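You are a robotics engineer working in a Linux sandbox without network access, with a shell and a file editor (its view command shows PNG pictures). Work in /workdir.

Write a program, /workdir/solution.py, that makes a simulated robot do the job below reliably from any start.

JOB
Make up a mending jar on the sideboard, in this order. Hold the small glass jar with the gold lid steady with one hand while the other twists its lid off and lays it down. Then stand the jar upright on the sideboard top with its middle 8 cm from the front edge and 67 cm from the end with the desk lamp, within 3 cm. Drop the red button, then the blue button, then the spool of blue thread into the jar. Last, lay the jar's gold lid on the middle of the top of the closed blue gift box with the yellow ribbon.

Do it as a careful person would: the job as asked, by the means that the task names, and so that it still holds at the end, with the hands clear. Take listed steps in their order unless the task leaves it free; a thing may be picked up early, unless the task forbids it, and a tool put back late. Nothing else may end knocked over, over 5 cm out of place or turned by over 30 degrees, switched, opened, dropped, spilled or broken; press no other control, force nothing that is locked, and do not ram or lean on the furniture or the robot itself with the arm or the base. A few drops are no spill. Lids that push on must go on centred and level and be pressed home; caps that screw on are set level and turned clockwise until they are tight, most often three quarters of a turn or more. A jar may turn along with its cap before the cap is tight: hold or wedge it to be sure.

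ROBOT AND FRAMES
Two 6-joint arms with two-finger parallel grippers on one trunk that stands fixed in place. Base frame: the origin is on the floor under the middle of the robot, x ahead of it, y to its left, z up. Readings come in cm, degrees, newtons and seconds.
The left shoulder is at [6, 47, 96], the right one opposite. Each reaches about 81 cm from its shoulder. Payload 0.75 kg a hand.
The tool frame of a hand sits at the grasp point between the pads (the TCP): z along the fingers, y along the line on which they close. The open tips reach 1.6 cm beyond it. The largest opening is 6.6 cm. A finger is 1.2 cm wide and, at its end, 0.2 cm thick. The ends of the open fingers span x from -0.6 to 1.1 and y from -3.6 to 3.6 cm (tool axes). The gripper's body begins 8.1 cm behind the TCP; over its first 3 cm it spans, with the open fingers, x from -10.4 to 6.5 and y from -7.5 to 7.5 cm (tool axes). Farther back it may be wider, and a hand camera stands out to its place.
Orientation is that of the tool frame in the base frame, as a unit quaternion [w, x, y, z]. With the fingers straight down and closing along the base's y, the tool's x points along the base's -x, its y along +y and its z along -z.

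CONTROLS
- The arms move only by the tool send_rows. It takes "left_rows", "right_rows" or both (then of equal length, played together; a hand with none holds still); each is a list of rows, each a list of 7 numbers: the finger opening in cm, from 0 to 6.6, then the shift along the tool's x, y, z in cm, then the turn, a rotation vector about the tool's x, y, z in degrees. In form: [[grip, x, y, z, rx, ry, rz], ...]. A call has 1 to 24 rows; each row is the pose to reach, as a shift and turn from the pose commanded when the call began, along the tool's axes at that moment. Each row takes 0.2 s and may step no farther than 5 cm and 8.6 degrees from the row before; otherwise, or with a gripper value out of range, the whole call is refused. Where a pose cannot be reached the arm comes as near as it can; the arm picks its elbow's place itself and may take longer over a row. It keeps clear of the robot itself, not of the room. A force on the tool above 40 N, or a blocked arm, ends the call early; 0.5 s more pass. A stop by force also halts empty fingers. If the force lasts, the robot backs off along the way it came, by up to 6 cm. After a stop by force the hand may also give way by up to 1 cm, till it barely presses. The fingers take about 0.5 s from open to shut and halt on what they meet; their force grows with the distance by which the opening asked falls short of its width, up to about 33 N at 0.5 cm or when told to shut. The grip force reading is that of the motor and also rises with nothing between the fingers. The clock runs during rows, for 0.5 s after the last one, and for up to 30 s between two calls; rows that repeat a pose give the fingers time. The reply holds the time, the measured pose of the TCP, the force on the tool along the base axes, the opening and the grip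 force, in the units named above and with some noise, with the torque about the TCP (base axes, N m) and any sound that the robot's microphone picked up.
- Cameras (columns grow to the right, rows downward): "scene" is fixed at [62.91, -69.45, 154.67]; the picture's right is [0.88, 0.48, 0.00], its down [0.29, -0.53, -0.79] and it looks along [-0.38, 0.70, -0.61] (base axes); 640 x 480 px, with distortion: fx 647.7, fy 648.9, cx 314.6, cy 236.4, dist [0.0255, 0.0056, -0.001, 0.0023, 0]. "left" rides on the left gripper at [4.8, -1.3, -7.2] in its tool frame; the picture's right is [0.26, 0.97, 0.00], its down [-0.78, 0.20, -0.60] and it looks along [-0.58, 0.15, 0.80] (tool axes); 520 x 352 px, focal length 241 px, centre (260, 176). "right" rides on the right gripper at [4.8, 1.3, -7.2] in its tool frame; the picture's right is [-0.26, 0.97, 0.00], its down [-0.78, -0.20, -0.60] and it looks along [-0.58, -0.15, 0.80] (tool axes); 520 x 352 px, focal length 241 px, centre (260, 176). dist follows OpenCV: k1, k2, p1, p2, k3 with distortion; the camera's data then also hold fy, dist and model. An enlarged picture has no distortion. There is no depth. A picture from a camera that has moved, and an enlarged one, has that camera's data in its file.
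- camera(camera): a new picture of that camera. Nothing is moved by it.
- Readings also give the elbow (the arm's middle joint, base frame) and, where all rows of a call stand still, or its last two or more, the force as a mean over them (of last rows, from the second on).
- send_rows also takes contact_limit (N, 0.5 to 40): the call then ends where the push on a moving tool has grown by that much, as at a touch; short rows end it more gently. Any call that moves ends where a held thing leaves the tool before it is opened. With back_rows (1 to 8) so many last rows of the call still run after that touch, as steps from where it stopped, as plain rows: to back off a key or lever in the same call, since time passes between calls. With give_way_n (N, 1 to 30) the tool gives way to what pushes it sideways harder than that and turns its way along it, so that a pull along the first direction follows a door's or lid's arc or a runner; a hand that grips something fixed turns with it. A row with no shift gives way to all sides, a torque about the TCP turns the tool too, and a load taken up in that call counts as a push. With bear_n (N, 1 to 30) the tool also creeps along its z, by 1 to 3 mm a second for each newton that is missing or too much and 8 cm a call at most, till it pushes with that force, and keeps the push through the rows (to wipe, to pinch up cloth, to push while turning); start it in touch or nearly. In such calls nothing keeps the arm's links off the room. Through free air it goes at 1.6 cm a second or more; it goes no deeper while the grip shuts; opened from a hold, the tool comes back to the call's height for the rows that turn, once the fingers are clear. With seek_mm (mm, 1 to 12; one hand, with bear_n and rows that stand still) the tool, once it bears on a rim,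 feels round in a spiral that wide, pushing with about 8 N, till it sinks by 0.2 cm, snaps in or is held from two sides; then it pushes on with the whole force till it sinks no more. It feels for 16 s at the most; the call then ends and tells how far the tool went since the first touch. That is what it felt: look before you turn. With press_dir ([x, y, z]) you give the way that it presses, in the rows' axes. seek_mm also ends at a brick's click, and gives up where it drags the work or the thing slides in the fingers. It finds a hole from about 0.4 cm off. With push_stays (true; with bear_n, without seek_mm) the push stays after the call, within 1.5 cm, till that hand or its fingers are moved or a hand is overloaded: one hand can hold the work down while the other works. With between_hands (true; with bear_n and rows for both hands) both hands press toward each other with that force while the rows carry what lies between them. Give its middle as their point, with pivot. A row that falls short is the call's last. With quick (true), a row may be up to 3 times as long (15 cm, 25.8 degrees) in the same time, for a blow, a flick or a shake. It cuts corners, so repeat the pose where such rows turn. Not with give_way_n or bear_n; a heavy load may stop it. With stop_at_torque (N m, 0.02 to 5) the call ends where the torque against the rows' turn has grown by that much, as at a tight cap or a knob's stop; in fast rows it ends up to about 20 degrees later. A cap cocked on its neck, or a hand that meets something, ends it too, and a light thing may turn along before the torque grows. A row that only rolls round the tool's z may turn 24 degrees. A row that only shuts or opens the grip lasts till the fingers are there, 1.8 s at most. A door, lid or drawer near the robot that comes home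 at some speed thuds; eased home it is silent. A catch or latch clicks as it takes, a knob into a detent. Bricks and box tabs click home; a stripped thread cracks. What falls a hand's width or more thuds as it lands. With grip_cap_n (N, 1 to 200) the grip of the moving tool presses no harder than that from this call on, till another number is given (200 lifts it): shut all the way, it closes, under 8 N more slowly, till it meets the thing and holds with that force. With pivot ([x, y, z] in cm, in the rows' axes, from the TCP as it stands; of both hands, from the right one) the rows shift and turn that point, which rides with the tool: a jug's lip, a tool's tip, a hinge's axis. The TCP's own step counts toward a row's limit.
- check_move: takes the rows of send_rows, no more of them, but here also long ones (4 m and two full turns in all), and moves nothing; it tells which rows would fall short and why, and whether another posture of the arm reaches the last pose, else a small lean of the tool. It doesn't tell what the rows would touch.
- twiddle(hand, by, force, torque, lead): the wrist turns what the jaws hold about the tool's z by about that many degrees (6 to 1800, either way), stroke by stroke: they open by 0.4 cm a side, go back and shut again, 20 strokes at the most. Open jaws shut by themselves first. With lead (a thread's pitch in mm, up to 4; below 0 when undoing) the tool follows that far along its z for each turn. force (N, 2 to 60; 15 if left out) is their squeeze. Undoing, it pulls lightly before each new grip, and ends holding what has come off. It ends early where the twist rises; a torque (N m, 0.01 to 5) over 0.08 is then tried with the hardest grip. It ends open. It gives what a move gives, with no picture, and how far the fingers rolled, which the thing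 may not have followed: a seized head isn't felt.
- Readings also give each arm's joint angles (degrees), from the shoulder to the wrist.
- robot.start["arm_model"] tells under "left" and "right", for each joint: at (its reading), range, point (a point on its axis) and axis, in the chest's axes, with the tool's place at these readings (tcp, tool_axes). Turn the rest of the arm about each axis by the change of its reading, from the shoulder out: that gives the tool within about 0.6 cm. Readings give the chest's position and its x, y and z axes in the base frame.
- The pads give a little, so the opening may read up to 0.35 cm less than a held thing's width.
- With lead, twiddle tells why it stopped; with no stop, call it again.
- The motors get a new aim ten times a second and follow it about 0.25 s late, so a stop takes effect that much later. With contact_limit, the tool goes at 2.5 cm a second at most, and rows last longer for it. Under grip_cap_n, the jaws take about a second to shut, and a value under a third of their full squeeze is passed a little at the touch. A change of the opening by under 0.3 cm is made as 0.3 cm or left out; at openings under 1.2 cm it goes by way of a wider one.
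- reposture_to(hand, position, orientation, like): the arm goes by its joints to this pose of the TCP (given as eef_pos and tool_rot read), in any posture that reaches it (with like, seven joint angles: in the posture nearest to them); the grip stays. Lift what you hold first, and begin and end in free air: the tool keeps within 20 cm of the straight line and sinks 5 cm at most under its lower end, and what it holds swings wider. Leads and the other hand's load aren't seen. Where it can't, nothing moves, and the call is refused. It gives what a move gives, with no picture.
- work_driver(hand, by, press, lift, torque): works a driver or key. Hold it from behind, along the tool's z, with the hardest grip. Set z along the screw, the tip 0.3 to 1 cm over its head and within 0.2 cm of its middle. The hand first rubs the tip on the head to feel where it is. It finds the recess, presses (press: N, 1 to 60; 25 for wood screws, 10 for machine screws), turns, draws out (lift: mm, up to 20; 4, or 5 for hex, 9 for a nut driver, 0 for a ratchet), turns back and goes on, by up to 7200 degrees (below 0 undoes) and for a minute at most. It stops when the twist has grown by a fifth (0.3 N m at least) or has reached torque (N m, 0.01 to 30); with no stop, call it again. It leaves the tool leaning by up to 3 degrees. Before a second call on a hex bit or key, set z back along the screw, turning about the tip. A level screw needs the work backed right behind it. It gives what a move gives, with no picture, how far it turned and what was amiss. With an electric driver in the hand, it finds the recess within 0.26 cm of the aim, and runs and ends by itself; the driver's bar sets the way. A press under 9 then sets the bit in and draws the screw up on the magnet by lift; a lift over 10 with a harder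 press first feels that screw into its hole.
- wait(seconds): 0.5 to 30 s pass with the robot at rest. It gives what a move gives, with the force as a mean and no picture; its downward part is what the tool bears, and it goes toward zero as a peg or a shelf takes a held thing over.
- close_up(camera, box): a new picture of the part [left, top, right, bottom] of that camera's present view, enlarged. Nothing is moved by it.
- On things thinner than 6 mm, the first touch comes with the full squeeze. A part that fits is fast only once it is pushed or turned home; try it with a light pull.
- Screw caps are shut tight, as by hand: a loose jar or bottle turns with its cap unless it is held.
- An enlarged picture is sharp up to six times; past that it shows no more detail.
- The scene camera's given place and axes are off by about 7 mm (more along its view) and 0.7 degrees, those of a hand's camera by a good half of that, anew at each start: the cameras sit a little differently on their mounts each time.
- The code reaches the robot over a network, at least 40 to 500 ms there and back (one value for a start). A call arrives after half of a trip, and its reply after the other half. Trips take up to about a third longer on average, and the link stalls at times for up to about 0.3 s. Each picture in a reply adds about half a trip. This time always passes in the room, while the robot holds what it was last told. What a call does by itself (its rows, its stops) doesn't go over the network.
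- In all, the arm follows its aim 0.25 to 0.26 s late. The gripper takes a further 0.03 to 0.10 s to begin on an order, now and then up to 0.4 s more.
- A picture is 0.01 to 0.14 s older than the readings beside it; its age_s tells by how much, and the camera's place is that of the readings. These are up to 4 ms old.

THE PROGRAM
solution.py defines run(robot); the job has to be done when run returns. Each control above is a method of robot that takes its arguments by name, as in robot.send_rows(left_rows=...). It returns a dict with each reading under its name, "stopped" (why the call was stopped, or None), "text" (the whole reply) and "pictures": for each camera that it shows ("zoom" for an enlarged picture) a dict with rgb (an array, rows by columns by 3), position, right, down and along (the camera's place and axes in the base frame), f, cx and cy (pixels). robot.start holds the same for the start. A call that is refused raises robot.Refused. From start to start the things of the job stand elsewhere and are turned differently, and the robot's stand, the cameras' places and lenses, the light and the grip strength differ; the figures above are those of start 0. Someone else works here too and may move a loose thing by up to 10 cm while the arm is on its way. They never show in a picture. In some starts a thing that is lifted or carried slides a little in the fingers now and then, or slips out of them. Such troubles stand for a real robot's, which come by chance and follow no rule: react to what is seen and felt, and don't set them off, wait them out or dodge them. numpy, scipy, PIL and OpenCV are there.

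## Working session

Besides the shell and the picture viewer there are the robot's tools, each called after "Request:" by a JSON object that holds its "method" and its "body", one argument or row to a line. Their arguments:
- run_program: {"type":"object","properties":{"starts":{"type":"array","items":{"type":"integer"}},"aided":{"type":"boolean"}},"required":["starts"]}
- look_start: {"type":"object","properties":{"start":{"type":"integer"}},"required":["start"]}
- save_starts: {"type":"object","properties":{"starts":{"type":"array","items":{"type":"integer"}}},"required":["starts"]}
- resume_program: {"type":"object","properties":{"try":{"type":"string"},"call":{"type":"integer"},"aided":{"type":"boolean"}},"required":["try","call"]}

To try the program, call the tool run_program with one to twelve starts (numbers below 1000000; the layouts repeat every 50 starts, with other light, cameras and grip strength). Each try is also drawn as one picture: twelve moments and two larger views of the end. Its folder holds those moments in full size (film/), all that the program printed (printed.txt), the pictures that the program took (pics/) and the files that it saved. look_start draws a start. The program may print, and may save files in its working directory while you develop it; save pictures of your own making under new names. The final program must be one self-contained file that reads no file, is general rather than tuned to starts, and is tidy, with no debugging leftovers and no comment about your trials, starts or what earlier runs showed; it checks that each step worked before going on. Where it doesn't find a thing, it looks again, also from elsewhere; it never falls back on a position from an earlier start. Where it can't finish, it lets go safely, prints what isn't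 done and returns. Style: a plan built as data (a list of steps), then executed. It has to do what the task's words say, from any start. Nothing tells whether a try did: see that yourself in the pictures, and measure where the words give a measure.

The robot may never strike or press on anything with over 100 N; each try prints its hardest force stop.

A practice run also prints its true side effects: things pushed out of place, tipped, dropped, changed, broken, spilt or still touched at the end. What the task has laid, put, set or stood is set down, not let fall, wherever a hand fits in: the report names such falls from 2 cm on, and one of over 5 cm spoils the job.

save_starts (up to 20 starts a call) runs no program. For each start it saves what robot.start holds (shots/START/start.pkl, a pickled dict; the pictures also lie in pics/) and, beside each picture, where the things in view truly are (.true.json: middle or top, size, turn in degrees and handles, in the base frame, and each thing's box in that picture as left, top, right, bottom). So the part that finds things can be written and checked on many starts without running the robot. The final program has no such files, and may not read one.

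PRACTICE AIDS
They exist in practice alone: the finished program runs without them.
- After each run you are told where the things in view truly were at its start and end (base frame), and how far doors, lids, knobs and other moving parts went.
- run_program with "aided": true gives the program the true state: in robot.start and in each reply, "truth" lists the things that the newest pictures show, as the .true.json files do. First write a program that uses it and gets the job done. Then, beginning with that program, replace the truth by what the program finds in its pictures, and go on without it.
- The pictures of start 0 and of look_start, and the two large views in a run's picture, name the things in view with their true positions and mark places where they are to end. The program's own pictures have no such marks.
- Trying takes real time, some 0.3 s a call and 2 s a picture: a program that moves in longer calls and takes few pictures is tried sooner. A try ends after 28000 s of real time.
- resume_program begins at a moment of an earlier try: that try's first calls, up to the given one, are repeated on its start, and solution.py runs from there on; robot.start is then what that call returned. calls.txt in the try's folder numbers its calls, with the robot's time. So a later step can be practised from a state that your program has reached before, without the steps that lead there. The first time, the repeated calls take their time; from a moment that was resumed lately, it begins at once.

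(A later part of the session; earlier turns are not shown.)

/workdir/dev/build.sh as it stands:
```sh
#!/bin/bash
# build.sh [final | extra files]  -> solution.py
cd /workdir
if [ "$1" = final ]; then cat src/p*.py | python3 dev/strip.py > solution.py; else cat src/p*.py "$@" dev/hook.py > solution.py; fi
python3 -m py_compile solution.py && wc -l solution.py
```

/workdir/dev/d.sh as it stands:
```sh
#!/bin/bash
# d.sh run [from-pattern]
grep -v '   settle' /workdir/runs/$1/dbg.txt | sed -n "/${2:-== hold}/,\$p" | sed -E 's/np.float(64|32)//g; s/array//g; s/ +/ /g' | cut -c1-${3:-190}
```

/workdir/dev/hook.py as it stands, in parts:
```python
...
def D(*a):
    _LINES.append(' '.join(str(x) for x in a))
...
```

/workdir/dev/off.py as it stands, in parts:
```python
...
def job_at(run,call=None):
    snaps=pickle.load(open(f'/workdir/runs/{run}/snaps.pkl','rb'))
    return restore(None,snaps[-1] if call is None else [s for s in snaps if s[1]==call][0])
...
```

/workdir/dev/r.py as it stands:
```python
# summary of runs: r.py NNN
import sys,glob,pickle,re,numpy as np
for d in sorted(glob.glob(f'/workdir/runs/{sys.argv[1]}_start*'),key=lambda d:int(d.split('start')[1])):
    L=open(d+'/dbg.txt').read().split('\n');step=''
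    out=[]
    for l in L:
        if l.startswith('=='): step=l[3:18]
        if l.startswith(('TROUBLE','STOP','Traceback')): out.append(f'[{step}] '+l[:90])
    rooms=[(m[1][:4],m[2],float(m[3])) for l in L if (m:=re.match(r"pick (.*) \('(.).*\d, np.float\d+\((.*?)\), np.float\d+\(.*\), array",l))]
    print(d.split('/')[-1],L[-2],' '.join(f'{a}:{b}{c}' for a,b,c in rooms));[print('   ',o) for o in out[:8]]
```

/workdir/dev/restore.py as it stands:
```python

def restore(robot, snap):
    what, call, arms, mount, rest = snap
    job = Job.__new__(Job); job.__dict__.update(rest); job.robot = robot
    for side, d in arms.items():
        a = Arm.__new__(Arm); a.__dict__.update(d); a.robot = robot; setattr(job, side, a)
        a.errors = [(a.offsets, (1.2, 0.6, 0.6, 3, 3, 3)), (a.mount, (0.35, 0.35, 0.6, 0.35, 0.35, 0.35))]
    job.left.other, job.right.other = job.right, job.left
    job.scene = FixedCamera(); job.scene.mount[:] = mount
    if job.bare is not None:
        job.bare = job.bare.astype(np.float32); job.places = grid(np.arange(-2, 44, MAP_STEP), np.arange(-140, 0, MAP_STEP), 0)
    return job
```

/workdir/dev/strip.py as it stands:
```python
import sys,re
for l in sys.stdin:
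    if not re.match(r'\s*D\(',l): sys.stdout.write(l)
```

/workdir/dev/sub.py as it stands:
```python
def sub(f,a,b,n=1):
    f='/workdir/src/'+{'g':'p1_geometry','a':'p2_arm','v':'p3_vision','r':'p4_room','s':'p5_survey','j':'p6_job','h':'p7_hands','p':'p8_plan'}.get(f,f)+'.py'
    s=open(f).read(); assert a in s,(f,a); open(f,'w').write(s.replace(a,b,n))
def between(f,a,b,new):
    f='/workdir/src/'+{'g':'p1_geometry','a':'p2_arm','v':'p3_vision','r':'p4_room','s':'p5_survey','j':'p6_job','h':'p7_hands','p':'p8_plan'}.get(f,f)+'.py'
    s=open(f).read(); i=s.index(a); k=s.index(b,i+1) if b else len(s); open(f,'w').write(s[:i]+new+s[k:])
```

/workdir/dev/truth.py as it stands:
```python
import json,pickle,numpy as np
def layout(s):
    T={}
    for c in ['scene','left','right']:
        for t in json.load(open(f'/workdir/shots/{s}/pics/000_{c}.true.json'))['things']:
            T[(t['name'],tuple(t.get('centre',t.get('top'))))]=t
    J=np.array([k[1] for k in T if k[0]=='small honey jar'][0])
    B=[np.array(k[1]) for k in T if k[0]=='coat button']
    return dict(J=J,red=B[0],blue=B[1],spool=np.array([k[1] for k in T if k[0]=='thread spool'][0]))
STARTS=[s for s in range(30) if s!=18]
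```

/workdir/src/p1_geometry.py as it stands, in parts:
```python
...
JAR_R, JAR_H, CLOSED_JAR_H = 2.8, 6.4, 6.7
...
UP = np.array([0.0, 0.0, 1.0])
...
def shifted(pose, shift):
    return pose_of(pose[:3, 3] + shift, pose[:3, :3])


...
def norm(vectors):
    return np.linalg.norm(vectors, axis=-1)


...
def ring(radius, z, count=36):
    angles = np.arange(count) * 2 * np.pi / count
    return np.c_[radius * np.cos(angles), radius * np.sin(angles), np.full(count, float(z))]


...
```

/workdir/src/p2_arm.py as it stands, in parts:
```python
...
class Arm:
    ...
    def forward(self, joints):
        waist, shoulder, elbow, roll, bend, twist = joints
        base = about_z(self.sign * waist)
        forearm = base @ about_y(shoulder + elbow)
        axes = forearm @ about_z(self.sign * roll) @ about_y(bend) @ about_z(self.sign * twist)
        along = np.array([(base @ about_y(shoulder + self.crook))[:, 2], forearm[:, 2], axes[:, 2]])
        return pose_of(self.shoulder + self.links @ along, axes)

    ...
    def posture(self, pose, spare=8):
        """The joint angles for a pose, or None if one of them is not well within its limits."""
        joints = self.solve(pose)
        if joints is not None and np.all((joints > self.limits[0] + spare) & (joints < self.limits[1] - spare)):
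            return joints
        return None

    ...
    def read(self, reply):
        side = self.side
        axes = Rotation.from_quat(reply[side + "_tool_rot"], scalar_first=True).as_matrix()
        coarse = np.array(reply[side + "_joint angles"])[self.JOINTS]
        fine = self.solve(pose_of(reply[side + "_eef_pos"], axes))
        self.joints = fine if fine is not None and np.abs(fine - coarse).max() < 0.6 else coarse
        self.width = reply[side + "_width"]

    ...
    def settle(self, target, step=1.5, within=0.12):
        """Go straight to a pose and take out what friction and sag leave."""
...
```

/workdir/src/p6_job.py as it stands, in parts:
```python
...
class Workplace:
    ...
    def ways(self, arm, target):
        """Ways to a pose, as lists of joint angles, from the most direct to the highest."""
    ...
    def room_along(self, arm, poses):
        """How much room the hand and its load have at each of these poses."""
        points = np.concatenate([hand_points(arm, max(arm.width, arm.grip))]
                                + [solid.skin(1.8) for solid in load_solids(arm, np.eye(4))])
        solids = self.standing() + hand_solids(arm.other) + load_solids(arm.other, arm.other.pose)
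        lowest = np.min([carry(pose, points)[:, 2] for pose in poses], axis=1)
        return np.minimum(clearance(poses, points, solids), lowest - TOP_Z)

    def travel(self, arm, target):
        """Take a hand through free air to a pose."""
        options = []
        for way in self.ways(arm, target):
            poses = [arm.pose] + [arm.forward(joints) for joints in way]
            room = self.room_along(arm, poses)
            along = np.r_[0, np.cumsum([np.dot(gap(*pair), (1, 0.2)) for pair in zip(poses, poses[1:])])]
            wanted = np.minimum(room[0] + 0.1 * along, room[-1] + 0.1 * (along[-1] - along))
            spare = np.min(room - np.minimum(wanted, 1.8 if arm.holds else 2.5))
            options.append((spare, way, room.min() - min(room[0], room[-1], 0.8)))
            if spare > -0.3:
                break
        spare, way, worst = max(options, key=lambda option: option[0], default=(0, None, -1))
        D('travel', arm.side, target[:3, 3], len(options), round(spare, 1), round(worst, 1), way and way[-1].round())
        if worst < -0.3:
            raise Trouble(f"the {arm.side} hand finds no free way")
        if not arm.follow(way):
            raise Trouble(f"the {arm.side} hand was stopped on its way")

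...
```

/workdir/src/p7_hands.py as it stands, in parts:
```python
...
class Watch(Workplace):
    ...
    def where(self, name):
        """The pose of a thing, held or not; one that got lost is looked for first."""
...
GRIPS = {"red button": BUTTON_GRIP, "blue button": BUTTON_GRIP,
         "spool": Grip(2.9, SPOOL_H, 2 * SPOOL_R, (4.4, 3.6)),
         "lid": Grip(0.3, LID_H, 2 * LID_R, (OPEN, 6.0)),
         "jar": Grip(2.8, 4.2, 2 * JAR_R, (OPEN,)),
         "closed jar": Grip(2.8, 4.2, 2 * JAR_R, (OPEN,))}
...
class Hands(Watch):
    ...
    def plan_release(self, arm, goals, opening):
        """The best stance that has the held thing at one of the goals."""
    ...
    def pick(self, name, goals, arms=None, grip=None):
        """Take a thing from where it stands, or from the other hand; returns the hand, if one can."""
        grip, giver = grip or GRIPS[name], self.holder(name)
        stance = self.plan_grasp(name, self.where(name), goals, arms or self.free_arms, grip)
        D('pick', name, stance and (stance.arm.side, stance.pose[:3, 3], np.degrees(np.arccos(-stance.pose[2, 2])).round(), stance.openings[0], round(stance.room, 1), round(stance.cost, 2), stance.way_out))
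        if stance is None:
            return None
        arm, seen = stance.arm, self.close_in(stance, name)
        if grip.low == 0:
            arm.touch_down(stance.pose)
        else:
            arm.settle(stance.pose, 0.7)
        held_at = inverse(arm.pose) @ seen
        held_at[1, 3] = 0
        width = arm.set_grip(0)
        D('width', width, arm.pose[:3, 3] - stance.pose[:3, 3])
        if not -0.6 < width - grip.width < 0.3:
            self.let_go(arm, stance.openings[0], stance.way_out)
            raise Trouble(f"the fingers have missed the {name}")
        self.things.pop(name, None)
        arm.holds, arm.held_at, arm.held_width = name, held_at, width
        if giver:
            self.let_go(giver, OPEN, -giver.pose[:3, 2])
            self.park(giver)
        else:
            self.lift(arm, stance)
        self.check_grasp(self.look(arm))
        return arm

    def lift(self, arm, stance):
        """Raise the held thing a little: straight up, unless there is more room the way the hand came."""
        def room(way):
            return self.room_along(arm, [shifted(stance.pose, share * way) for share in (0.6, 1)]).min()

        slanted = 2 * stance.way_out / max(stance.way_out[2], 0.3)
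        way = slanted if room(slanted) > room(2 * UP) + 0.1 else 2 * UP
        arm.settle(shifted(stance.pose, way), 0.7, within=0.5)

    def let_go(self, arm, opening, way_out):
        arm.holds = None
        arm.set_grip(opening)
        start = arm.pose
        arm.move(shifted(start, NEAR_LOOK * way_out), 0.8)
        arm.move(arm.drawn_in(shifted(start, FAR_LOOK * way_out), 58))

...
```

```bash
cd /workdir; cat > dev/t14.py <<'E'
exec(open('/workdir/dev/off.py').read())
job=job_at('018_start2',123)
arm=job.right
before=job.where('jar'); grip=GRIPS['red button']
goals=[(shifted(before, UP * (JAR_H + 1.6 - grip.low)), 0)]
st=job.plan_release(arm,goals,3.6)
print({k:v[:3,3] for k,v in job.things.items()})
for i,way in enumerate(job.ways(arm,st.pose)):
    poses=[arm.pose]+[arm.forward(j) for j in way]
    room=job.room_along(arm,poses)
    if i in (0,1,2,3,10,20,30,53): print(i,room.round(1)); 
E
python3 dev/t14.py
```

```text
release red button (array([31.72, -1.57, 89.61]), np.float64(1.5), np.float64(0.13), array([-0.16, -0.23,  0.96]))
{'gift box': array([39.84, 12.92, 80.  ]), 'spool': array([ 29.61, -11.43,  80.  ]), 'blue button': array([39.52, -5.18, 80.  ]), 'corner': array([24.53, 65.39, 80.  ]), 'cash box': array([ 52.82, -13.11,  80.  ]), 'till': array([ 41.49, -52.09,  80.  ]), 'lid': array([ 37.73, -25.4 ,  80.  ]), 'jar': array([31.59, -1.68, 80.  ])}
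0 [ 0.4 -0.2  0.7  2.4  2.8  1.6  0.4  0.1  0.8  1.5]
1 [ 0.4  0.1 -0.2  0.9  2.8  2.2  0.9 -0.1  0.6  1.1  1.5]
2 [ 0.4 -0.1 -0.   1.4  3.4  2.4  1.   0.3  0.9  1.5  1.5]
3 [ 0.4 -0.1 -0.1 -0.1  1.2  3.1  2.5  1.   0.3  0.8  1.2  1.5  1.5]
10 [ 0.4  0.  -0.1  1.4  2.8  3.2  3.9  4.6  3.   1.7  1.4  1.5  1.5  1.5]
20 [0.4 0.  0.3 2.  3.7 5.  5.  5.  5.  5.  5.  4.9 3.6 2.8 2.2 1.5 1.5]
30 [0.4 0.  0.3 2.  3.7 5.  5.  5.  5.  5.  5.  4.9 3.6 2.8 2.2 1.5 1.5]
53 [ 0.4 -0.   0.8  2.5  3.5  4.6  5.   5.   5.   5.   5.   5.   5.   5.   5.   5.   5.   5.   5.   5.   5.   5.   5.   5.   5.   5.   5.   5.   5.   5.   5.   5.   5.   5.   5.   5.   5.   3.5  1.5]
```

```bash
cd /workdir; cat > /tmp/e.py <<'E'
import sys; sys.path.insert(0,'/workdir/dev')
from sub import *
sub('j','''    def travel(self, arm, target):''','''    def lift(self, arm, start):
        """Raise a hand a little from a pose: straight up, unless there is more room on a slant."""
        ways = np.concatenate([[2 * UP], ring(0.7, 2, 12), ring(1.6, 2, 12), ring(3, 2, 12), ring(4.5, 2, 12)])
        ways = np.array([way for way in ways if arm.posture(shifted(start, way), 2) is not None] or [0 * UP])
        shares = np.array([0.25, 0.5, 0.75, 1])
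        rooms = self.room_along(arm, [shifted(start, share * way) for way in ways for share in shares])
        lack = np.maximum(1.5 * shares - rooms.reshape(-1, len(shares)), 0)
        best = np.argmin(np.sum(lack**2, axis=1) + 0.03 * norm(ways))
        D('lift', ways[best], lack[best])
        arm.settle(shifted(start, ways[best]), 0.7, within=0.5)

    def travel(self, arm, target):''')
sub('j','''        if worst < -0.3:
            raise''','''        if worst < -0.3:
            self.lift(arm, arm.pose)
            raise''')
between('h','    def lift(self, arm, stance):','    def let_go','')
sub('h','self.lift(arm, stance)','self.lift(arm, stance.pose)')
E
python3 /tmp/e.py; dev/build.sh; python3 - <<'E'
import sys; sys.path.insert(0,'/workdir/dev')
from truth import *
np.set_printoptions(precision=1,suppress=True)
for s in STARTS:
    L=layout(s);J=L['J'];print(s,J[:2],'red',(L['red']-J)[:2],'blue',(L['blue']-J)[:2],'spool',(L['spool']-J)[:2])
E
```

```text
1732 solution.py
0 [50. 13.] red [-14.4 -13.2] blue [ -8.4 -20.3] spool [ -4.4 -29.4]
1 [45. 13.] red [-14.5 -11.8] blue [  0.9 -12.4] spool [ -2.4 -29.1]
2 [40. 13.] red [  1.3 -26.3] blue [ -0.2 -18.1] spool [-10.1 -24.4]
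3 [50. 13.] red [  0.9 -10. ] blue [  0.1 -27. ] spool [  0.4 -17.5]
4 [45. 13.] red [-13.7  -9.8] blue [ -5.1 -28.9] spool [-11.7 -24.3]
5 [45.  3.] red [  1.5 -13.9] blue [-14.2 -18.4] spool [ -0.8 -23.3]
6 [50. 13.] red [  1.8 -19. ] blue [  1. -30.] spool [-10.7 -25.4]
7 [45.  8.] red [ -2.9 -24.7] blue [ -1.6 -13.4] spool [ -5.5 -29.8]
8 [40. 13.] red [ -2.6 -11.9] blue [ -3.3 -33.4] spool [ -1.  -21.7]
9 [40. 18.] red [12.1 -9.1] blue [ -3.5 -32.4] spool [  0.3 -24.8]
10 [40. 18.] red [ -2.2 -19.9] blue [-14.5 -16.9] spool [ -1.6 -27.4]
11 [45. 13.] red [ -2.1 -25.1] blue [-11.4 -21.9] spool [ -1.8 -32.1]
12 [45.  8.] red [ -1.3 -23.8] blue [  0.4 -18.4] spool [ -4.2 -32.3]
13 [40.  8.] red [11.2 -4.1] blue [ -3.9 -21.2] spool [-14.  -21.6]
14 [45. 13.] red [10.  -4.2] blue [-13.3 -27.2] spool [ -9.  -21.1]
15 [40. 18.] red [  1.1 -18.5] blue [-12.9 -25.4] spool [ -5.8 -35.1]
16 [45. 18.] red [ -1.1 -10.8] blue [ -3.1 -30.7] spool [ -6.9 -22.6]
17 [50. 13.] red [ -4.4 -24.3] blue [-14.5 -14.4] spool [-12.5 -26.6]
19 [50. 13.] red [ -3.1 -25.3] blue [ -0.5 -13.1] spool [-14.6 -12.3]
20 [45.  8.] red [ -1.6 -24.1] blue [  0.6 -31.4] spool [ -9.6 -20.7]
21 [45. 13.] red [-14.9 -11.7] blue [  0.3 -26.6] spool [ -1.8 -20.5]
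22 [40. 18.] red [12.  -8.4] blue [ -4.7 -23.8] spool [-13.6 -27.3]
23 [45. 13.] red [-10.5  -5.9] blue [  1.2 -20.1] spool [ -3.8 -25.5]
24 [50. 13.] red [  0.8 -18.3] blue [-12.   -7.5] spool [-14.3 -18.4]
25 [50. 13.] red [ -1.4 -11.2] blue [ -0.3 -16.4] spool [ -9.1 -23.8]
26 [50.  8.] red [  0.7 -25.6] blue [  1.5 -15.1] spool [ -4.1 -30.1]
27 [50. 18.] red [-10.2  -4.2] blue [ -7.7 -32. ] spool [-13.2 -27.1]
28 [50. 18.] red [-11.5 -20.9] blue [  0.7 -26.3] spool [ -4.7 -19.8]
29 [45.  8.] red [-9.5 -2.6] blue [ -0.5 -31.8] spool [-11.7 -19.5]
```

Request:
{"method": "run_program", "body": {
  "starts": [2,3,5,7,8,9,23,27],
  "aided": true
}}

```text
start 2: the program ran to its end; ended at 312 s after 232 calls; force stops 0; side effects: none; picture: runs/019_start2/film.png
truly, at the start (base frame, cm): small honey jar middle [40.0, 13.0, 95.5], turned -90.0 degrees; sideboard top top [44.8, -4.0, 80.0], turned -90.0 degrees; coat button middle [41.3, -13.3, 80.2], turned 105.0 degrees; jar small top [40.0, 13.0, 92.7], turned -90.0 degrees; coat button middle [39.8, -5.1, 80.2], turned 133.0 degrees; thread spool middle [29.9, -11.4, 82.1], turned 140.0 degrees; small honey jar lid middle [40.0, 13.0, 98.2], turned -90.0 degrees; gift box lid middle [40.0, 13.0, 89.7], turned -90.0 degrees; gift box middle [40.0, 13.0, 84.8], turned -90.0 degrees; cash box key middle [43.9, -13.1, 83.6], turned to 0.0 degrees (shut 0.0, open 90.0); coin middle [31.0, -16.0, 80.1], turned -90.0 degrees; coin middle [29.0, -20.0, 80.1], turned -90.0 degrees; cash box lid middle [52.8, -13.0, 87.6], turned to -0.0 degrees (shut 0.0, open 105.0); coin middle [31.0, -24.0, 80.1], turned -90.0 degrees; twenty pence till key middle [36.0, -40.8, 93.4], slid to -0.0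 (shut 0.0, open 0.4); coin middle [29.0, -28.0, 80.1], turned -90.0 degrees
truly, at the end (base frame, cm): small honey jar middle [32.1, -1.4, 83.2], turned -121.0 degrees; sideboard top top [44.8, -4.0, 80.0], turned -90.0 degrees; coat button middle [32.2, -1.3, 80.6], turned 144.0 degrees; jar small top [32.1, -1.4, 80.4], turned -121.0 degrees; coat button middle [32.1, -1.2, 81.1], turned -176.0 degrees; thread spool middle [32.1, -1.6, 83.5], turned 153.0 degrees; small honey jar lid middle [40.2, 13.0, 92.9], turned -127.0 degrees; gift box lid middle [40.0, 13.0, 89.7], turned -90.0 degrees; twenty pence till key middle [36.0, -40.8, 93.4], slid to -0.0 (shut 0.0, open 0.4); fifty pence till key middle [36.0, -46.4, 93.4], slid to -0.0 (shut 0.0, open 0.4); one pound fifty till key middle [36.0, -52.0, 93.4], slid to -0.0 (shut 0.0, open 0.4); coin middle [29.0, -28.0, 80.1], turned -90.0 degrees; clear till key middle [36.0, -57.6, 93.4], slid to -0.0 (shut 0.0, open 0.4); coin middle [31.0, -24.0, 80.1], turned -90.0 degrees; coin middle [29.0, -20.0, 80.1], turned -90.0 degrees; coin middle [31.0, -16.0, 80.1], turned -90.0 degrees
truly, parts that move: cash box key turns from 0 (shut) to 90 (open) degrees: 0 at the start, 0 to 0 on the way, 0 at the end; cash box lid turns from 0 (shut) to 105 (open) degrees: -0 at the start, -0 to -0 on the way, -0 at the end; twenty pence till key slides from 0 (shut) to 4 (open) mm: -0 at the start, -0 to -0 on the way, -0 at the end; fifty pence till key slides from 0 (shut) to 4 (open) mm: -0 at the start, -0 to -0 on the way, -0 at the end; one pound fifty till key slides from 0 (shut) to 4 (open) mm: -0 at the start, -0 to -0 on the way, -0 at the end; clear till key slides from 0 (shut) to 4 (open) mm: -0 at the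 start, -0 to -0 on the way, -0 at the end; top sideboard drawer slides from 0 (shut) to 308 (open) mm: 0 at the start, 0 to 0 on the way, 0 at the end; cash till key slides from 0 (shut) to 4 (open) mm: -0 at the start, -0 to -0 on the way, -0 at the end

start 3: the program ran to its end; ended at 340 s after 231 calls; force stops 0; side effects: none; picture: runs/019_start3/film.png
truly, at the start (base frame, cm): small honey jar middle [50.0, 13.0, 95.5], turned -90.0 degrees; sideboard top top [54.8, -4.0, 80.0], turned -90.0 degrees; coat button middle [50.9, 3.0, 80.2], turned -166.0 degrees; jar small top [50.0, 13.0, 92.7], turned -90.0 degrees; coat button middle [50.1, -14.0, 80.2], turned -23.0 degrees; thread spool middle [50.4, -4.5, 82.1], turned 75.0 degrees; small honey jar lid middle [50.0, 13.0, 98.2], turned -90.0 degrees; gift box lid middle [50.0, 13.0, 89.7], turned -90.0 degrees; fifty pence till key middle [46.0, -46.4, 93.4], slid to -0.0 (shut 0.0, open 0.4); one pound fifty till key middle [46.0, -52.0, 93.4], slid to -0.0 (shut 0.0, open 0.4); twenty pence till key middle [46.0, -40.8, 93.4], slid to -0.0 (shut 0.0, open 0.4); clear till key middle [46.0, -57.6, 93.4], slid to -0.0 (shut 0.0, open 0.4); cash till key middle [46.0, -63.2, 93.4], slid to -0.0 (shut 0.0, open 0.4); shop till middle [53.0, -52.0, 90.2], turned -90.0 degrees; till drawer middle [47.6, -52.0, 83.2], slid to 0.0 (shut 0.0, open 15.0); gift box middle [50.0, 13.0, 84.8], turned -90.0 degrees
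truly, at the end (base frame, cm): small honey jar middle [41.9, -1.3, 83.2], turned -109.0 degrees; sideboard top top [54.8, -4.0, 80.0], turned -90.0 degrees; coat button middle [42.1, -1.5, 80.6], turned -164.0 degrees; jar small top [41.9, -1.3, 80.4], turned -109.0 degrees; coat button middle [42.0, -0.4, 81.1], turned -8.0 degrees; thread spool middle [41.8, -1.5, 83.5], turned 81.0 degrees; small honey jar lid middle [48.3, -25.1, 80.8], turned 141.0 degrees; gift box lid middle [50.0, 13.0, 89.7], turned -90.0 degrees; twenty pence till key middle [46.0, -40.8, 93.4], slid to -0.0 (shut 0.0, open 0.4); fifty pence till key middle [46.0, -46.4, 93.4], slid to -0.0 (shut 0.0, open 0.4); one pound fifty till key middle [46.0, -52.0, 93.4], slid to -0.0 (shut 0.0, open 0.4); coin middle [39.0, -28.0, 80.1], turned -90.0 degrees; coin middle [39.0, -20.0, 80.1], turned -90.0 degrees; coin middle [41.0, -24.0, 80.1], turned -90.0 degrees; clear till key middle [46.0, -57.6, 93.4], slid to -0.0 (shut 0.0, open 0.4)
truly, parts that move: fifty pence till key slides from 0 (shut) to 4 (open) mm: -0 at the start, -0 to -0 on the way, -0 at the end; one pound fifty till key slides from 0 (shut) to 4 (open) mm: -0 at the start, -0 to -0 on the way, -0 at the end; twenty pence till key slides from 0 (shut) to 4 (open) mm: -0 at the start, -0 to -0 on the way, -0 at the end; clear till key slides from 0 (shut) to 4 (open) mm: -0 at the start, -0 to -0 on the way, -0 at the end; cash till key slides from 0 (shut) to 4 (open) mm: -0 at the start, -0 to -0 on the way, -0 at the end; till drawer slides from 0 (shut) to 150 (open) mm: 0 at the start, 0 to 0 on the way, 0 at the end; cash box key turns from 0 (shut) to 90 (open) degrees: 0 at the start, 0 to 0 on the way, 0 at the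 end; cash box lid turns from 0 (shut) to 105 (open) degrees: -0 at the start, -0 to -0 on the way, -0 at the end
drop the red button into the jar: the red button does not show in the jar
drop the spool into the jar: the spool has been moved
drop the spool into the jar: the spool does not show in the jar
lay the lid on the gift box: no hand can get at the lid
lay the lid on the gift box: no hand can get at the lid
lay the lid on the gift box: no hand can get at the lid
lay the lid on the gift box: no hand can get at the lid
lay the lid on the gift box: no hand can get at the lid
Not done: lay the lid on the gift box; draw the hands clear

start 5: the program ran to its end; ended at 370 s after 226 calls; force stops 0; side effects: none; picture: runs/019_start5/film.png
truly, at the start (base frame, cm): small honey jar middle [45.0, 3.0, 95.5], turned -90.0 degrees; sideboard top top [49.8, -14.0, 80.0], turned -90.0 degrees; coat button middle [46.5, -10.9, 80.2], turned 71.0 degrees; jar small top [45.0, 3.0, 92.7], turned -90.0 degrees; coat button middle [30.8, -15.4, 80.2], turned 48.0 degrees; thread spool middle [44.2, -20.3, 82.1], turned 78.0 degrees; small honey jar lid middle [45.0, 3.0, 98.2], turned -90.0 degrees; gift box lid middle [45.0, 3.0, 89.7], turned -90.0 degrees; desk lamp middle [50.1, 44.0, 102.8], turned -90.0 degrees; coin middle [36.0, -26.0, 80.1], turned -90.0 degrees; cash box key middle [48.9, -23.1, 83.6], turned to 0.0 degrees (shut 0.0, open 90.0); coin middle [34.0, -30.0, 80.1], turned -90.0 degrees; cash box lid middle [57.8, -23.0, 87.6], turned to -0.0 degrees (shut 0.0, open 105.0); coin middle [36.0, -34.0, 80.1], turned -90.0 degrees; twenty pence till key middle [41.0, -50.8, 93.4], slid to -0.0 (shut 0.0, open 0.4); coin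 middle [34.0, -38.0, 80.1], turned -90.0 degrees
truly, at the end (base frame, cm): small honey jar middle [37.0, -11.2, 83.2], turned -110.0 degrees; sideboard top top [49.8, -14.0, 80.0], turned -90.0 degrees; coat button middle [37.0, -11.2, 80.6], turned 81.0 degrees; jar small top [37.0, -11.2, 80.4], turned -110.0 degrees; coat button middle [36.8, -11.4, 81.1], turned 49.0 degrees; thread spool middle [36.8, -11.6, 83.5], turned 139.0 degrees; small honey jar lid middle [45.1, 3.0, 92.9], turned 11.0 degrees; gift box lid middle [45.0, 3.0, 89.7], turned -90.0 degrees; twenty pence till key middle [41.0, -50.8, 93.4], slid to -0.0 (shut 0.0, open 0.4); coin middle [34.0, -30.0, 80.1], turned -90.0 degrees; coin middle [34.0, -38.0, 80.1], turned -90.0 degrees; coin middle [36.0, -34.0, 80.1], turned -90.0 degrees; coin middle [36.0, -26.0, 80.1], turned -90.0 degrees
truly, parts that move: cash box key turns from 0 (shut) to 90 (open) degrees: 0 at the start, 0 to 0 on the way, 0 at the end; cash box lid turns from 0 (shut) to 105 (open) degrees: -0 at the start, -0 to -0 on the way, -0 at the end; twenty pence till key slides from 0 (shut) to 4 (open) mm: -0 at the start, -0 to -0 on the way, -0 at the end; fifty pence till key slides from 0 (shut) to 4 (open) mm: -0 at the start, -0 to -0 on the way, -0 at the end; one pound fifty till key slides from 0 (shut) to 4 (open) mm: -0 at the start, -0 to -0 on the way, -0 at the end; top sideboard drawer slides from 0 (shut) to 308 (open) mm: 0 at the start, 0 to 0 on the way, 0 at the end
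drop the red button into the jar: the red button does not show in the jar

start 7: the program ran to its end; ended at 314 s after 232 calls; force stops 0; side effects: none; picture: runs/019_start7/film.png
truly, at the start (base frame, cm): small honey jar middle [45.0, 8.0, 95.5], turned -90.0 degrees; coat button middle [42.1, -16.7, 80.2], turned -170.0 degrees; jar small top [45.0, 8.0, 92.7], turned -90.0 degrees; coat button middle [43.4, -5.4, 80.2], turned 123.0 degrees; thread spool middle [39.5, -21.8, 82.1], turned -18.0 degrees; small honey jar lid middle [45.0, 8.0, 98.2], turned -90.0 degrees; gift box lid middle [45.0, 8.0, 89.7], turned -90.0 degrees; twenty pence till key middle [41.0, -45.8, 93.4], slid to -0.0 (shut 0.0, open 0.4); fifty pence till key middle [41.0, -51.4, 93.4], slid to -0.0 (shut 0.0, open 0.4); one pound fifty till key middle [41.0, -57.0, 93.4], slid to -0.0 (shut 0.0, open 0.4); clear till key middle [41.0, -62.6, 93.4], slid to -0.0 (shut 0.0, open 0.4); shop till middle [48.0, -57.0, 90.2], turned -90.0 degrees; till drawer middle [42.6, -57.0, 83.2], slid to 0.0 (shut 0.0, open 15.0); coin middle [34.0, -33.0, 80.1], turned -90.0 degrees; gift box middle [45.0, 8.0, 84.8], turned -90.0 degrees; coin middle [36.0, -29.0, 80.1], turned -90.0 degrees
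truly, at the end (base frame, cm): small honey jar middle [37.0, -7.2, 83.2], turned -120.0 degrees; sideboard top top [49.8, -9.0, 80.0], turned -90.0 degrees; coat button middle [37.1, -7.1, 80.6], turned -160.0 degrees; jar small top [37.0, -7.2, 80.4], turned -120.0 degrees; coat button middle [37.2, -7.0, 81.1], turned 128.0 degrees; thread spool middle [37.5, -7.1, 83.5], turned -22.0 degrees; small honey jar lid middle [45.4, 8.0, 92.9], turned -131.0 degrees; gift box lid middle [45.0, 8.0, 89.7], turned -90.0 degrees; twenty pence till key middle [41.0, -45.8, 93.4], slid to -0.0 (shut 0.0, open 0.4); fifty pence till key middle [41.0, -51.4, 93.4], slid to -0.0 (shut 0.0, open 0.4); coin middle [34.0, -33.0, 80.1], turned -90.0 degrees; coin middle [34.0, -25.0, 80.1], turned -90.0 degrees; coin middle [36.0, -29.0, 80.1], turned -90.0 degrees; one pound fifty till key middle [41.0, -57.0, 93.4], slid to -0.0 (shut 0.0, open 0.4); coin middle [36.0, -21.0, 80.1], turned -90.0 degrees; clear till key middle [41.0, -62.6, 93.4], slid to -0.0 (shut 0.0, open 0.4)
truly, parts that move: twenty pence till key slides from 0 (shut) to 4 (open) mm: -0 at the start, -0 to -0 on the way, -0 at the end; fifty pence till key slides from 0 (shut) to 4 (open) mm: -0 at the start, -0 to -0 on the way, -0 at the end; one pound fifty till key slides from 0 (shut) to 4 (open) mm: -0 at the start, -0 to -0 on the way, -0 at the end; clear till key slides from 0 (shut) to 4 (open) mm: -0 at the start, -0 to -0 on the way, -0 at the end; till drawer slides from 0 (shut) to 150 (open) mm: 0 at the start, 0 to 0 on the way, 0 at the end; cash box key turns from 0 (shut) to 90 (open) degrees: 0 at the start, 0 to 0 on the way, 0 at the end; cash box lid turns from 0 (shut) to 105 (open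) degrees: -0 at the start, -0 to -0 on the way, -0 at the end; top sideboard drawer slides from 0 (shut) to 308 (open) mm: 0 at the start, 0 to 0 on the way, 0 at the end

start 8: the program ran to its end; ended at 157 s after 91 calls; force stops 0; side effects: jar small/cap is still touched; picture: runs/019_start8/film.png
truly, at the start (base frame, cm): small honey jar middle [40.0, 13.0, 95.5], turned -90.0 degrees; coat button middle [37.4, 1.1, 80.2], turned -92.0 degrees; jar small top [40.0, 13.0, 92.7], turned -90.0 degrees; coat button middle [36.7, -20.4, 80.2], turned -135.0 degrees; thread spool middle [39.0, -8.7, 82.1], turned -64.0 degrees; small honey jar lid middle [40.0, 13.0, 98.2], turned -90.0 degrees; gift box lid middle [40.0, 13.0, 89.7], turned -90.0 degrees; fifty pence till key middle [36.0, -46.4, 93.4], slid to -0.0 (shut 0.0, open 0.4); one pound fifty till key middle [36.0, -52.0, 93.4], slid to -0.0 (shut 0.0, open 0.4); twenty pence till key middle [36.0, -40.8, 93.4], slid to -0.0 (shut 0.0, open 0.4); clear till key middle [36.0, -57.6, 93.4], slid to -0.0 (shut 0.0, open 0.4); cash till key middle [36.0, -63.2, 93.4], slid to -0.0 (shut 0.0, open 0.4); shop till middle [43.0, -52.0, 90.2], turned -90.0 degrees; till drawer middle [37.6, -52.0, 83.2], slid to 0.0 (shut 0.0, open 15.0); gift box middle [40.0, 13.0, 84.8], turned -90.0 degrees; coin middle [31.0, -24.0, 80.1], turned -90.0 degrees
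truly, at the end (base frame, cm): small honey jar middle [40.4, 12.9, 95.5], turned -80.0 degrees; coat button middle [37.4, 1.1, 80.2], turned -92.0 degrees; jar small top [40.4, 12.9, 92.7], turned -80.0 degrees; coat button middle [36.7, -20.4, 80.2], turned -135.0 degrees; thread spool middle [39.0, -8.7, 82.1], turned -64.0 degrees; small honey jar lid middle [32.8, -9.3, 106.3], turned -170.0 degrees; gift box lid middle [40.0, 12.9, 89.7], turned -90.0 degrees; cash box key middle [43.9, -13.1, 83.6], turned to 0.0 degrees (shut 0.0, open 90.0); coin middle [31.0, -16.0, 80.1], turned -90.0 degrees; cash box lid middle [52.8, -13.0, 87.6], turned to -0.0 degrees (shut 0.0, open 105.0); coin middle [29.0, -20.0, 80.1], turned -90.0 degrees; coin middle [31.0, -24.0, 80.1], turned -90.0 degrees; cash box middle [53.0, -13.0, 82.6], turned -90.0 degrees; coin middle [29.0, -28.0, 80.1], turned -90.0 degrees; gift box middle [40.0, 13.0, 84.8], turned -90.0 degrees; twenty pence till key middle [36.0, -40.8, 93.4], slid to -0.0 (shut 0.0, open 0.4)
truly, parts that move: fifty pence till key slides from 0 (shut) to 4 (open) mm: -0 at the start, -0 to -0 on the way, -0 at the end; one pound fifty till key slides from 0 (shut) to 4 (open) mm: -0 at the start, -0 to -0 on the way, -0 at the end; twenty pence till key slides from 0 (shut) to 4 (open) mm: -0 at the start, -0 to -0 on the way, -0 at the end; clear till key slides from 0 (shut) to 4 (open) mm: -0 at the start, -0 to -0 on the way, -0 at the end; cash till key slides from 0 (shut) to 4 (open) mm: -0 at the start, -0 to -0 on the way, -0 at the end; till drawer slides from 0 (shut) to 150 (open) mm: 0 at the start, 0 to 0 on the way, 0 at the end; cash box key turns from 0 (shut) to 90 (open) degrees: 0 at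 the start, 0 to 0 on the way, 0 at the end; cash box lid turns from 0 (shut) to 105 (open) degrees: -0 at the start, -0 to -0 on the way, -0 at the end
lay the lid down: the right hand cannot bring the lid where it has to go
lay the lid down: the right hand cannot bring the lid where it has to go
lay the lid down: the right hand cannot bring the lid where it has to go
lay the lid down: the right hand cannot bring the lid where it has to go
lay the lid down: the right hand cannot bring the lid where it has to go
Not done: lay the lid down; stand the jar on its spot; drop the red button into the jar; drop the blue button into the jar; drop the spool into the jar; lay the lid on the gift box; draw the hands clear

start 9: the program ran to its end; ended at 419 s after 256 calls; force stops 0; side effects: none; picture: runs/019_start9/film.png
truly, at the start (base frame, cm): small honey jar middle [40.0, 18.0, 95.5], turned -90.0 degrees; sideboard top top [44.8, 1.0, 80.0], turned -90.0 degrees; coat button middle [52.1, 8.9, 80.2], turned -44.0 degrees; jar small top [40.0, 18.0, 92.7], turned -90.0 degrees; coat button middle [36.5, -14.4, 80.2], turned 42.0 degrees; thread spool middle [40.3, -6.8, 82.1], turned -127.0 degrees; small honey jar lid middle [40.0, 18.0, 98.2], turned -90.0 degrees; gift box lid middle [40.0, 18.0, 89.7], turned -90.0 degrees; one pound fifty till key middle [36.0, -47.0, 93.4], slid to -0.0 (shut 0.0, open 0.4); fifty pence till key middle [36.0, -41.4, 93.4], slid to -0.0 (shut 0.0, open 0.4); clear till key middle [36.0, -52.6, 93.4], slid to -0.0 (shut 0.0, open 0.4); twenty pence till key middle [36.0, -35.8, 93.4], slid to -0.0 (shut 0.0, open 0.4); cash till key middle [36.0, -58.2, 93.4], slid to -0.0 (shut 0.0, open 0.4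); shop till middle [43.0, -47.0, 90.2], turned -90.0 degrees; till drawer middle [37.6, -47.0, 83.2], slid to 0.0 (shut 0.0, open 15.0); gift box middle [40.0, 18.0, 84.8], turned -90.0 degrees
truly, at the end (base frame, cm): small honey jar middle [32.1, 4.0, 83.2], turned -120.0 degrees; sideboard top top [44.8, 1.0, 80.0], turned -90.0 degrees; coat button middle [32.2, 3.9, 80.6], turned -73.0 degrees; jar small top [32.1, 4.0, 80.4], turned -120.0 degrees; coat button middle [31.2, 3.9, 81.1], turned 61.0 degrees; thread spool middle [31.9, 4.0, 83.5], turned -118.0 degrees; small honey jar lid middle [40.1, 17.9, 92.9], turned 161.0 degrees; gift box lid middle [40.1, 18.0, 89.7], turned -90.0 degrees; twenty pence till key middle [36.0, -35.8, 93.4], slid to -0.0 (shut 0.0, open 0.4); fifty pence till key middle [36.0, -41.4, 93.4], slid to -0.0 (shut 0.0, open 0.4); one pound fifty till key middle [36.0, -47.0, 93.4], slid to -0.0 (shut 0.0, open 0.4); clear till key middle [36.0, -52.6, 93.4], slid to -0.0 (shut 0.0, open 0.4); coin middle [29.0, -23.0, 80.1], turned -90.0 degrees; cash till key middle [36.0, -58.2, 93.4], slid to -0.0 (shut 0.0, open 0.4); coin middle [31.0, -19.0, 80.1], turned -90.0 degrees; till drawer middle [37.6, -47.0, 83.2], slid to 0.0 (shut 0.0, open 15.0)
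truly, parts that move: one pound fifty till key slides from 0 (shut) to 4 (open) mm: -0 at the start, -0 to -0 on the way, -0 at the end; fifty pence till key slides from 0 (shut) to 4 (open) mm: -0 at the start, -0 to -0 on the way, -0 at the end; clear till key slides from 0 (shut) to 4 (open) mm: -0 at the start, -0 to -0 on the way, -0 at the end; twenty pence till key slides from 0 (shut) to 4 (open) mm: -0 at the start, -0 to -0 on the way, -0 at the end; cash till key slides from 0 (shut) to 4 (open) mm: -0 at the start, -0 to -0 on the way, -0 at the end; till drawer slides from 0 (shut) to 150 (open) mm: 0 at the start, 0 to 0 on the way, 0 at the end; cash box key turns from 0 (shut) to 90 (open) degrees: 0 at the start, 0 to 0 on the way, 0 at the end; cash box lid turns from 0 (shut) to 105 (open) degrees: -0 at the start, -0 to -0 on the way, -0 at the end
lay the lid on the gift box: the lid is not where it was

start 23: the program ran to its end; ended at 446 s after 242 calls; force stops 0; side effects: none; picture: runs/019_start23/film.png
truly, at the start (base frame, cm): small honey jar middle [45.0, 13.0, 95.5], turned -90.0 degrees; sideboard top top [49.8, -4.0, 80.0], turned -90.0 degrees; coat button middle [34.5, 7.1, 80.2], turned 177.0 degrees; jar small top [45.0, 13.0, 92.7], turned -90.0 degrees; coat button middle [46.2, -7.1, 80.2], turned 135.0 degrees; thread spool middle [41.2, -12.5, 82.1], turned -25.0 degrees; small honey jar lid middle [45.0, 13.0, 98.2], turned -90.0 degrees; gift box lid middle [45.0, 13.0, 89.7], turned -90.0 degrees; fifty pence till key middle [41.0, -46.4, 93.4], slid to -0.0 (shut 0.0, open 0.4); one pound fifty till key middle [41.0, -52.0, 93.4], slid to -0.0 (shut 0.0, open 0.4); twenty pence till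 key middle [41.0, -40.8, 93.4], slid to -0.0 (shut 0.0, open 0.4); clear till key middle [41.0, -57.6, 93.4], slid to -0.0 (shut 0.0, open 0.4); cash till key middle [41.0, -63.2, 93.4], slid to -0.0 (shut 0.0, open 0.4); shop till middle [48.0, -52.0, 90.2], turned -90.0 degrees; till drawer middle [42.6, -52.0, 83.2], slid to 0.0 (shut 0.0, open 15.0); gift box middle [45.0, 13.0, 84.8], turned -90.0 degrees
truly, at the end (base frame, cm): small honey jar middle [36.8, -0.9, 83.2], turned -50.0 degrees; sideboard top top [49.8, -4.0, 80.0], turned -90.0 degrees; coat button middle [36.8, -1.0, 80.6], turned 137.0 degrees; jar small top [36.8, -0.9, 80.4], turned -50.0 degrees; coat button middle [36.8, -0.6, 81.1], turned -176.0 degrees; thread spool middle [36.4, -0.6, 83.5], turned -7.0 degrees; small honey jar lid middle [45.2, 13.1, 92.9], turned -80.0 degrees; gift box lid middle [45.1, 13.1, 89.7], turned -90.0 degrees; twenty pence till key middle [41.0, -40.8, 93.4], slid to -0.0 (shut 0.0, open 0.4); fifty pence till key middle [41.0, -46.4, 93.4], slid to -0.0 (shut 0.0, open 0.4); one pound fifty till key middle [41.0, -52.0, 93.4], slid to -0.0 (shut 0.0, open 0.4); coin middle [34.0, -28.0, 80.1], turned -90.0 degrees; coin middle [36.0, -24.0, 80.1], turned -90.0 degrees; coin middle [34.0, -20.0, 80.1], turned -90.0 degrees; coin middle [36.0, -16.0, 80.1], turned -90.0 degrees
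truly, parts that move: fifty pence till key slides from 0 (shut) to 4 (open) mm: -0 at the start, -0 to -0 on the way, -0 at the end; one pound fifty till key slides from 0 (shut) to 4 (open) mm: -0 at the start, -0 to -0 on the way, -0 at the end; twenty pence till key slides from 0 (shut) to 4 (open) mm: -0 at the start, -0 to -0 on the way, -0 at the end; clear till key slides from 0 (shut) to 4 (open) mm: -0 at the start, -0 to -0 on the way, -0 at the end; cash till key slides from 0 (shut) to 4 (open) mm: -0 at the start, -0 to -0 on the way, -0 at the end; till drawer slides from 0 (shut) to 150 (open) mm: 0 at the start, 0 to 0 on the way, 0 at the end; cash box key turns from 0 (shut) to 90 (open) degrees: 0 at the start, 0 to 0 on the way, 0 at the end; cash box lid turns from 0 (shut) to 105 (open) degrees: -0 at the start, -0 to -0 on the way, -0 at the end

start 27: the program ran to its end; ended at 132 s after 73 calls; force stops 0; side effects: jar small is still touched; jar small/cap is still touched; picture: runs/019_start27/film.png
truly, at the start (base frame, cm): small honey jar middle [50.0, 18.0, 95.5], turned -90.0 degrees; coat button middle [39.8, 13.8, 80.2], turned -150.0 degrees; jar small top [50.0, 18.0, 92.7], turned -90.0 degrees; coat button middle [42.3, -14.0, 80.2], turned 12.0 degrees; thread spool middle [36.8, -9.1, 82.1], turned 13.0 degrees; small honey jar lid middle [50.0, 18.0, 98.2], turned -90.0 degrees; gift box lid middle [50.0, 18.0, 89.7], turned -90.0 degrees; one pound fifty till key middle [46.0, -47.0, 93.4], slid to -0.0 (shut 0.0, open 0.4); fifty pence till key middle [46.0, -41.4, 93.4], slid to -0.0 (shut 0.0, open 0.4); clear till key middle [46.0, -52.6, 93.4], slid to -0.0 (shut 0.0, open 0.4);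 twenty pence till key middle [46.0, -35.8, 93.4], slid to -0.0 (shut 0.0, open 0.4); cash till key middle [46.0, -58.2, 93.4], slid to -0.0 (shut 0.0, open 0.4); shop till middle [53.0, -47.0, 90.2], turned -90.0 degrees; till drawer middle [47.6, -47.0, 83.2], slid to 0.0 (shut 0.0, open 15.0); gift box middle [50.0, 18.0, 84.8], turned -90.0 degrees; coin middle [39.0, -23.0, 80.1], turned -90.0 degrees
truly, at the end (base frame, cm): small honey jar middle [42.3, -14.4, 95.5], turned -94.0 degrees; coat button middle [39.8, 13.8, 80.2], turned -150.0 degrees; jar small top [42.3, -14.4, 92.7], turned -94.0 degrees; coat button middle [42.3, -14.0, 80.2], turned 12.0 degrees; thread spool middle [36.8, -9.1, 82.1], turned 13.0 degrees; small honey jar lid middle [42.7, -13.6, 100.6], turned -164.0 degrees; gift box lid middle [50.0, 18.0, 89.7], turned -90.0 degrees; coin middle [41.0, -11.0, 80.1], turned -90.0 degrees; coin middle [39.0, -15.0, 80.1], turned -90.0 degrees; coin middle [41.0, -19.0, 80.1], turned -90.0 degrees; cash box key middle [53.9, -8.1, 83.6], turned to 0.0 degrees (shut 0.0, open 90.0); coin middle [39.0, -23.0, 80.1], turned -90.0 degrees; twenty pence till key middle [46.0, -35.8, 93.4], slid to -0.0 (shut 0.0, open 0.4); cash box lid middle [62.8, -8.0, 87.6], turned to -0.0 degrees (shut 0.0, open 105.0); cash box middle [63.0, -8.0, 82.6], turned -90.0 degrees; fifty pence till key middle [46.0, -41.4, 93.4], slid to -0.0 (shut 0.0, open 0.4)
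truly, parts that move: one pound fifty till key slides from 0 (shut) to 4 (open) mm: -0 at the start, -0 to -0 on the way, -0 at the end; fifty pence till key slides from 0 (shut) to 4 (open) mm: -0 at the start, -0 to -0 on the way, -0 at the end; clear till key slides from 0 (shut) to 4 (open) mm: -0 at the start, -0 to -0 on the way, -0 at the end; twenty pence till key slides from 0 (shut) to 4 (open) mm: -0 at the start, -0 to -0 on the way, -0 at the end; cash till key slides from 0 (shut) to 4 (open) mm: -0 at the start, -0 to -0 on the way, -0 at the end; till drawer slides from 0 (shut) to 150 (open) mm: 0 at the start, 0 to 0 on the way, 0 at the end; cash box key turns from 0 (shut) to 90 (open) degrees: 0 at the start, 0 to 0 on the way, 0 at the end; cash box lid turns from 0 (shut) to 105 (open) degrees: -0 at the start, -0 to -0 on the way, -0 at the end
lay the lid down: the right hand cannot bring the lid where it has to go
lay the lid down: the right hand cannot bring the lid where it has to go
lay the lid down: the right hand cannot bring the lid where it has to go
lay the lid down: the right hand cannot bring the lid where it has to go
lay the lid down: the right hand cannot bring the lid where it has to go
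Not done: lay the lid down; stand the jar on its spot; drop the red button into the jar; drop the blue button into the jar; drop the spool into the jar; lay the lid on the gift box; draw the hands clear
```

```bash
cd /workdir; python3 dev/r.py 019; dev/d.sh 019_start8 '== twist' 170 | head -30; grep -h 'in jar' runs/019_start*/dbg.txt | tr '\n' ' '
```

```text
019_start2 cpu 24 calls 232 clos:l1.6 jar:r1.4 red :r1.1 blue:r1.6 spoo:r5.0 lid:r1.9
019_start3 cpu 36 calls 231 clos:l1.5 jar:r1.1 red :r0.1 blue:r1.5 spoo:r1.6 spoo:r0.4
    [drop the red bu] TROUBLE the red button does not show in the jar 158
    [drop the spool ] TROUBLE the spool has been moved 194
    [drop the spool ] TROUBLE the spool does not show in the jar 222
    [lay the lid on ] TROUBLE no hand can get at the lid 226
    [lay the lid on ] TROUBLE no hand can get at the lid 227
    [lay the lid on ] TROUBLE no hand can get at the lid 228
    [lay the lid on ] TROUBLE no hand can get at the lid 229
    [lay the lid on ] TROUBLE no hand can get at the lid 230
019_start5 cpu 24 calls 226 clos:l1.6 jar:r1.4 red :r0.4 blue:r1.7 spoo:r1.6 lid:r1.6
    [drop the red bu] TROUBLE the red button does not show in the jar 142
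019_start7 cpu 22 calls 232 clos:l1.6 jar:r1.2 red :r1.4 blue:r0.3 spoo:r2.6 lid:r1.8
019_start8 cpu 10 calls 91 clos:l1.6
    [lay the lid dow] TROUBLE the right hand cannot bring the lid where it has to go 74
    [lay the lid dow] TROUBLE the right hand cannot bring the lid where it has to go 74
    [lay the lid dow] TROUBLE the right hand cannot bring the lid where it has to go 74
    [lay the lid dow] TROUBLE the right hand cannot bring the lid where it has to go 74
    [lay the lid dow] TROUBLE the right hand cannot bring the lid where it has to go 74
019_start9 cpu 26 calls 256 clos:l1.6 jar:r1.3 red :l0.1 blue:r2.4 spoo:l1.2 lid:r0.9 lid:r0.9
    [lay the lid on ] TROUBLE the lid is not where it was 216
019_start23 cpu 22 calls 242 clos:l1.8 jar:r1.1 red :l1.6 blue:r1.5 spoo:r2.3 lid:r1.9
019_start27 cpu 15 calls 73 clos:l1.8
    [lay the lid dow] TROUBLE the right hand cannot bring the lid where it has to go 71
    [lay the lid dow] TROUBLE the right hand cannot bring the lid where it has to go 71
    [lay the lid dow] TROUBLE the right hand cannot bring the lid where it has to go 71
    [lay the lid dow] TROUBLE the right hand cannot bring the lid where it has to go 71
    [lay the lid dow] TROUBLE the right hand cannot bring the lid where it has to go 71
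== twist its lid off 54
travel right [ 33.05 -9.12 107.01] 1 1.1 2.8 [ 55. 23. 56. -0. 101. 145.]
spot closed jar [33.24 -9.38 95.8 ] [ 0.24 -0.04 0.26] 0.92 [([32.9, -9.6], 95.7, 1)]
spot closed jar [33.24 -9.34 95.85] [0.23 0.01 0.24] 0.95 [([32.9, -9.7], 95.7, 1)]
apart 1.5358575925261562 0.009863176383333894
grasp lid [-0.04 0.02 -0.09] 0.4 0.63 [ 33.2 -9.01 105.48] [([32.7, -9.4], 105.4, 1)]
== lay the lid down 74
release lid None
TROUBLE the right hand cannot bring the lid where it has to go 74
== lay the lid down 74
release lid None
TROUBLE the right hand cannot bring the lid where it has to go 74
== lay the lid down 74
release lid None
TROUBLE the right hand cannot bring the lid where it has to go 74
== lay the lid down 74
release lid None
TROUBLE the right hand cannot bring the lid where it has to go 74
== lay the lid down 74
release lid None
TROUBLE the right hand cannot bring the lid where it has to go 74
release lid None
release jar (([39.55, 13.31, 94.62]), (1.2), (3.34), ([-0.98, -0.19, 0.09]))
travel left [39.55 13.31 96.62] 5 -0.1 0.3 [ 69. 27. 109. -93. 80. -44.]
grasp jar [-0.19 0.01 -0.67] 2.0 0.65 [39.37 13.27 94.01] [([39.6, 12.9], 94.2, 0)]
spot red button [37.55 1.5 80. ] [0. 0. 0.] 0.0 [([37.4, 1.1], 80.0, 0), ([36.7, -20.4], 80.0, 0)]
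spot blue button [ 37.03 -19.98 80. ] [0. 0. 0.] 0.0 [([37.4, 1.1], 80.0, 0), ([36.7, -20.4], 80.0, 0)]
spot spool [39.21 -8.27 80. ] [0. 0. 0.] 0.0 [([39.0, -8.7], 80.0, 0)]
 touch 0.35 [-0.01 0.05 -0.15]
 touch 0.75 [ 0.01 -0.03 -0.23]
in jar red button 0.78 in jar blue button 0.85 in jar spool 0.96 in jar red button 0.17 in jar blue button 0.84 in jar spool 0.79 in jar red button 0.0 in jar red button 0.41 in jar blue button 0.2 in jar spool 0.23 in jar spool 0.93 in jar red button 0.0 in jar red button 0.74 in jar blue button 0.99 in jar spool 0.87 in jar red button 0.9 in jar blue button 0.85 in jar spool 0.85 in jar red button 0.38 in jar blue button 0.78 in jar spool 0.89 
```

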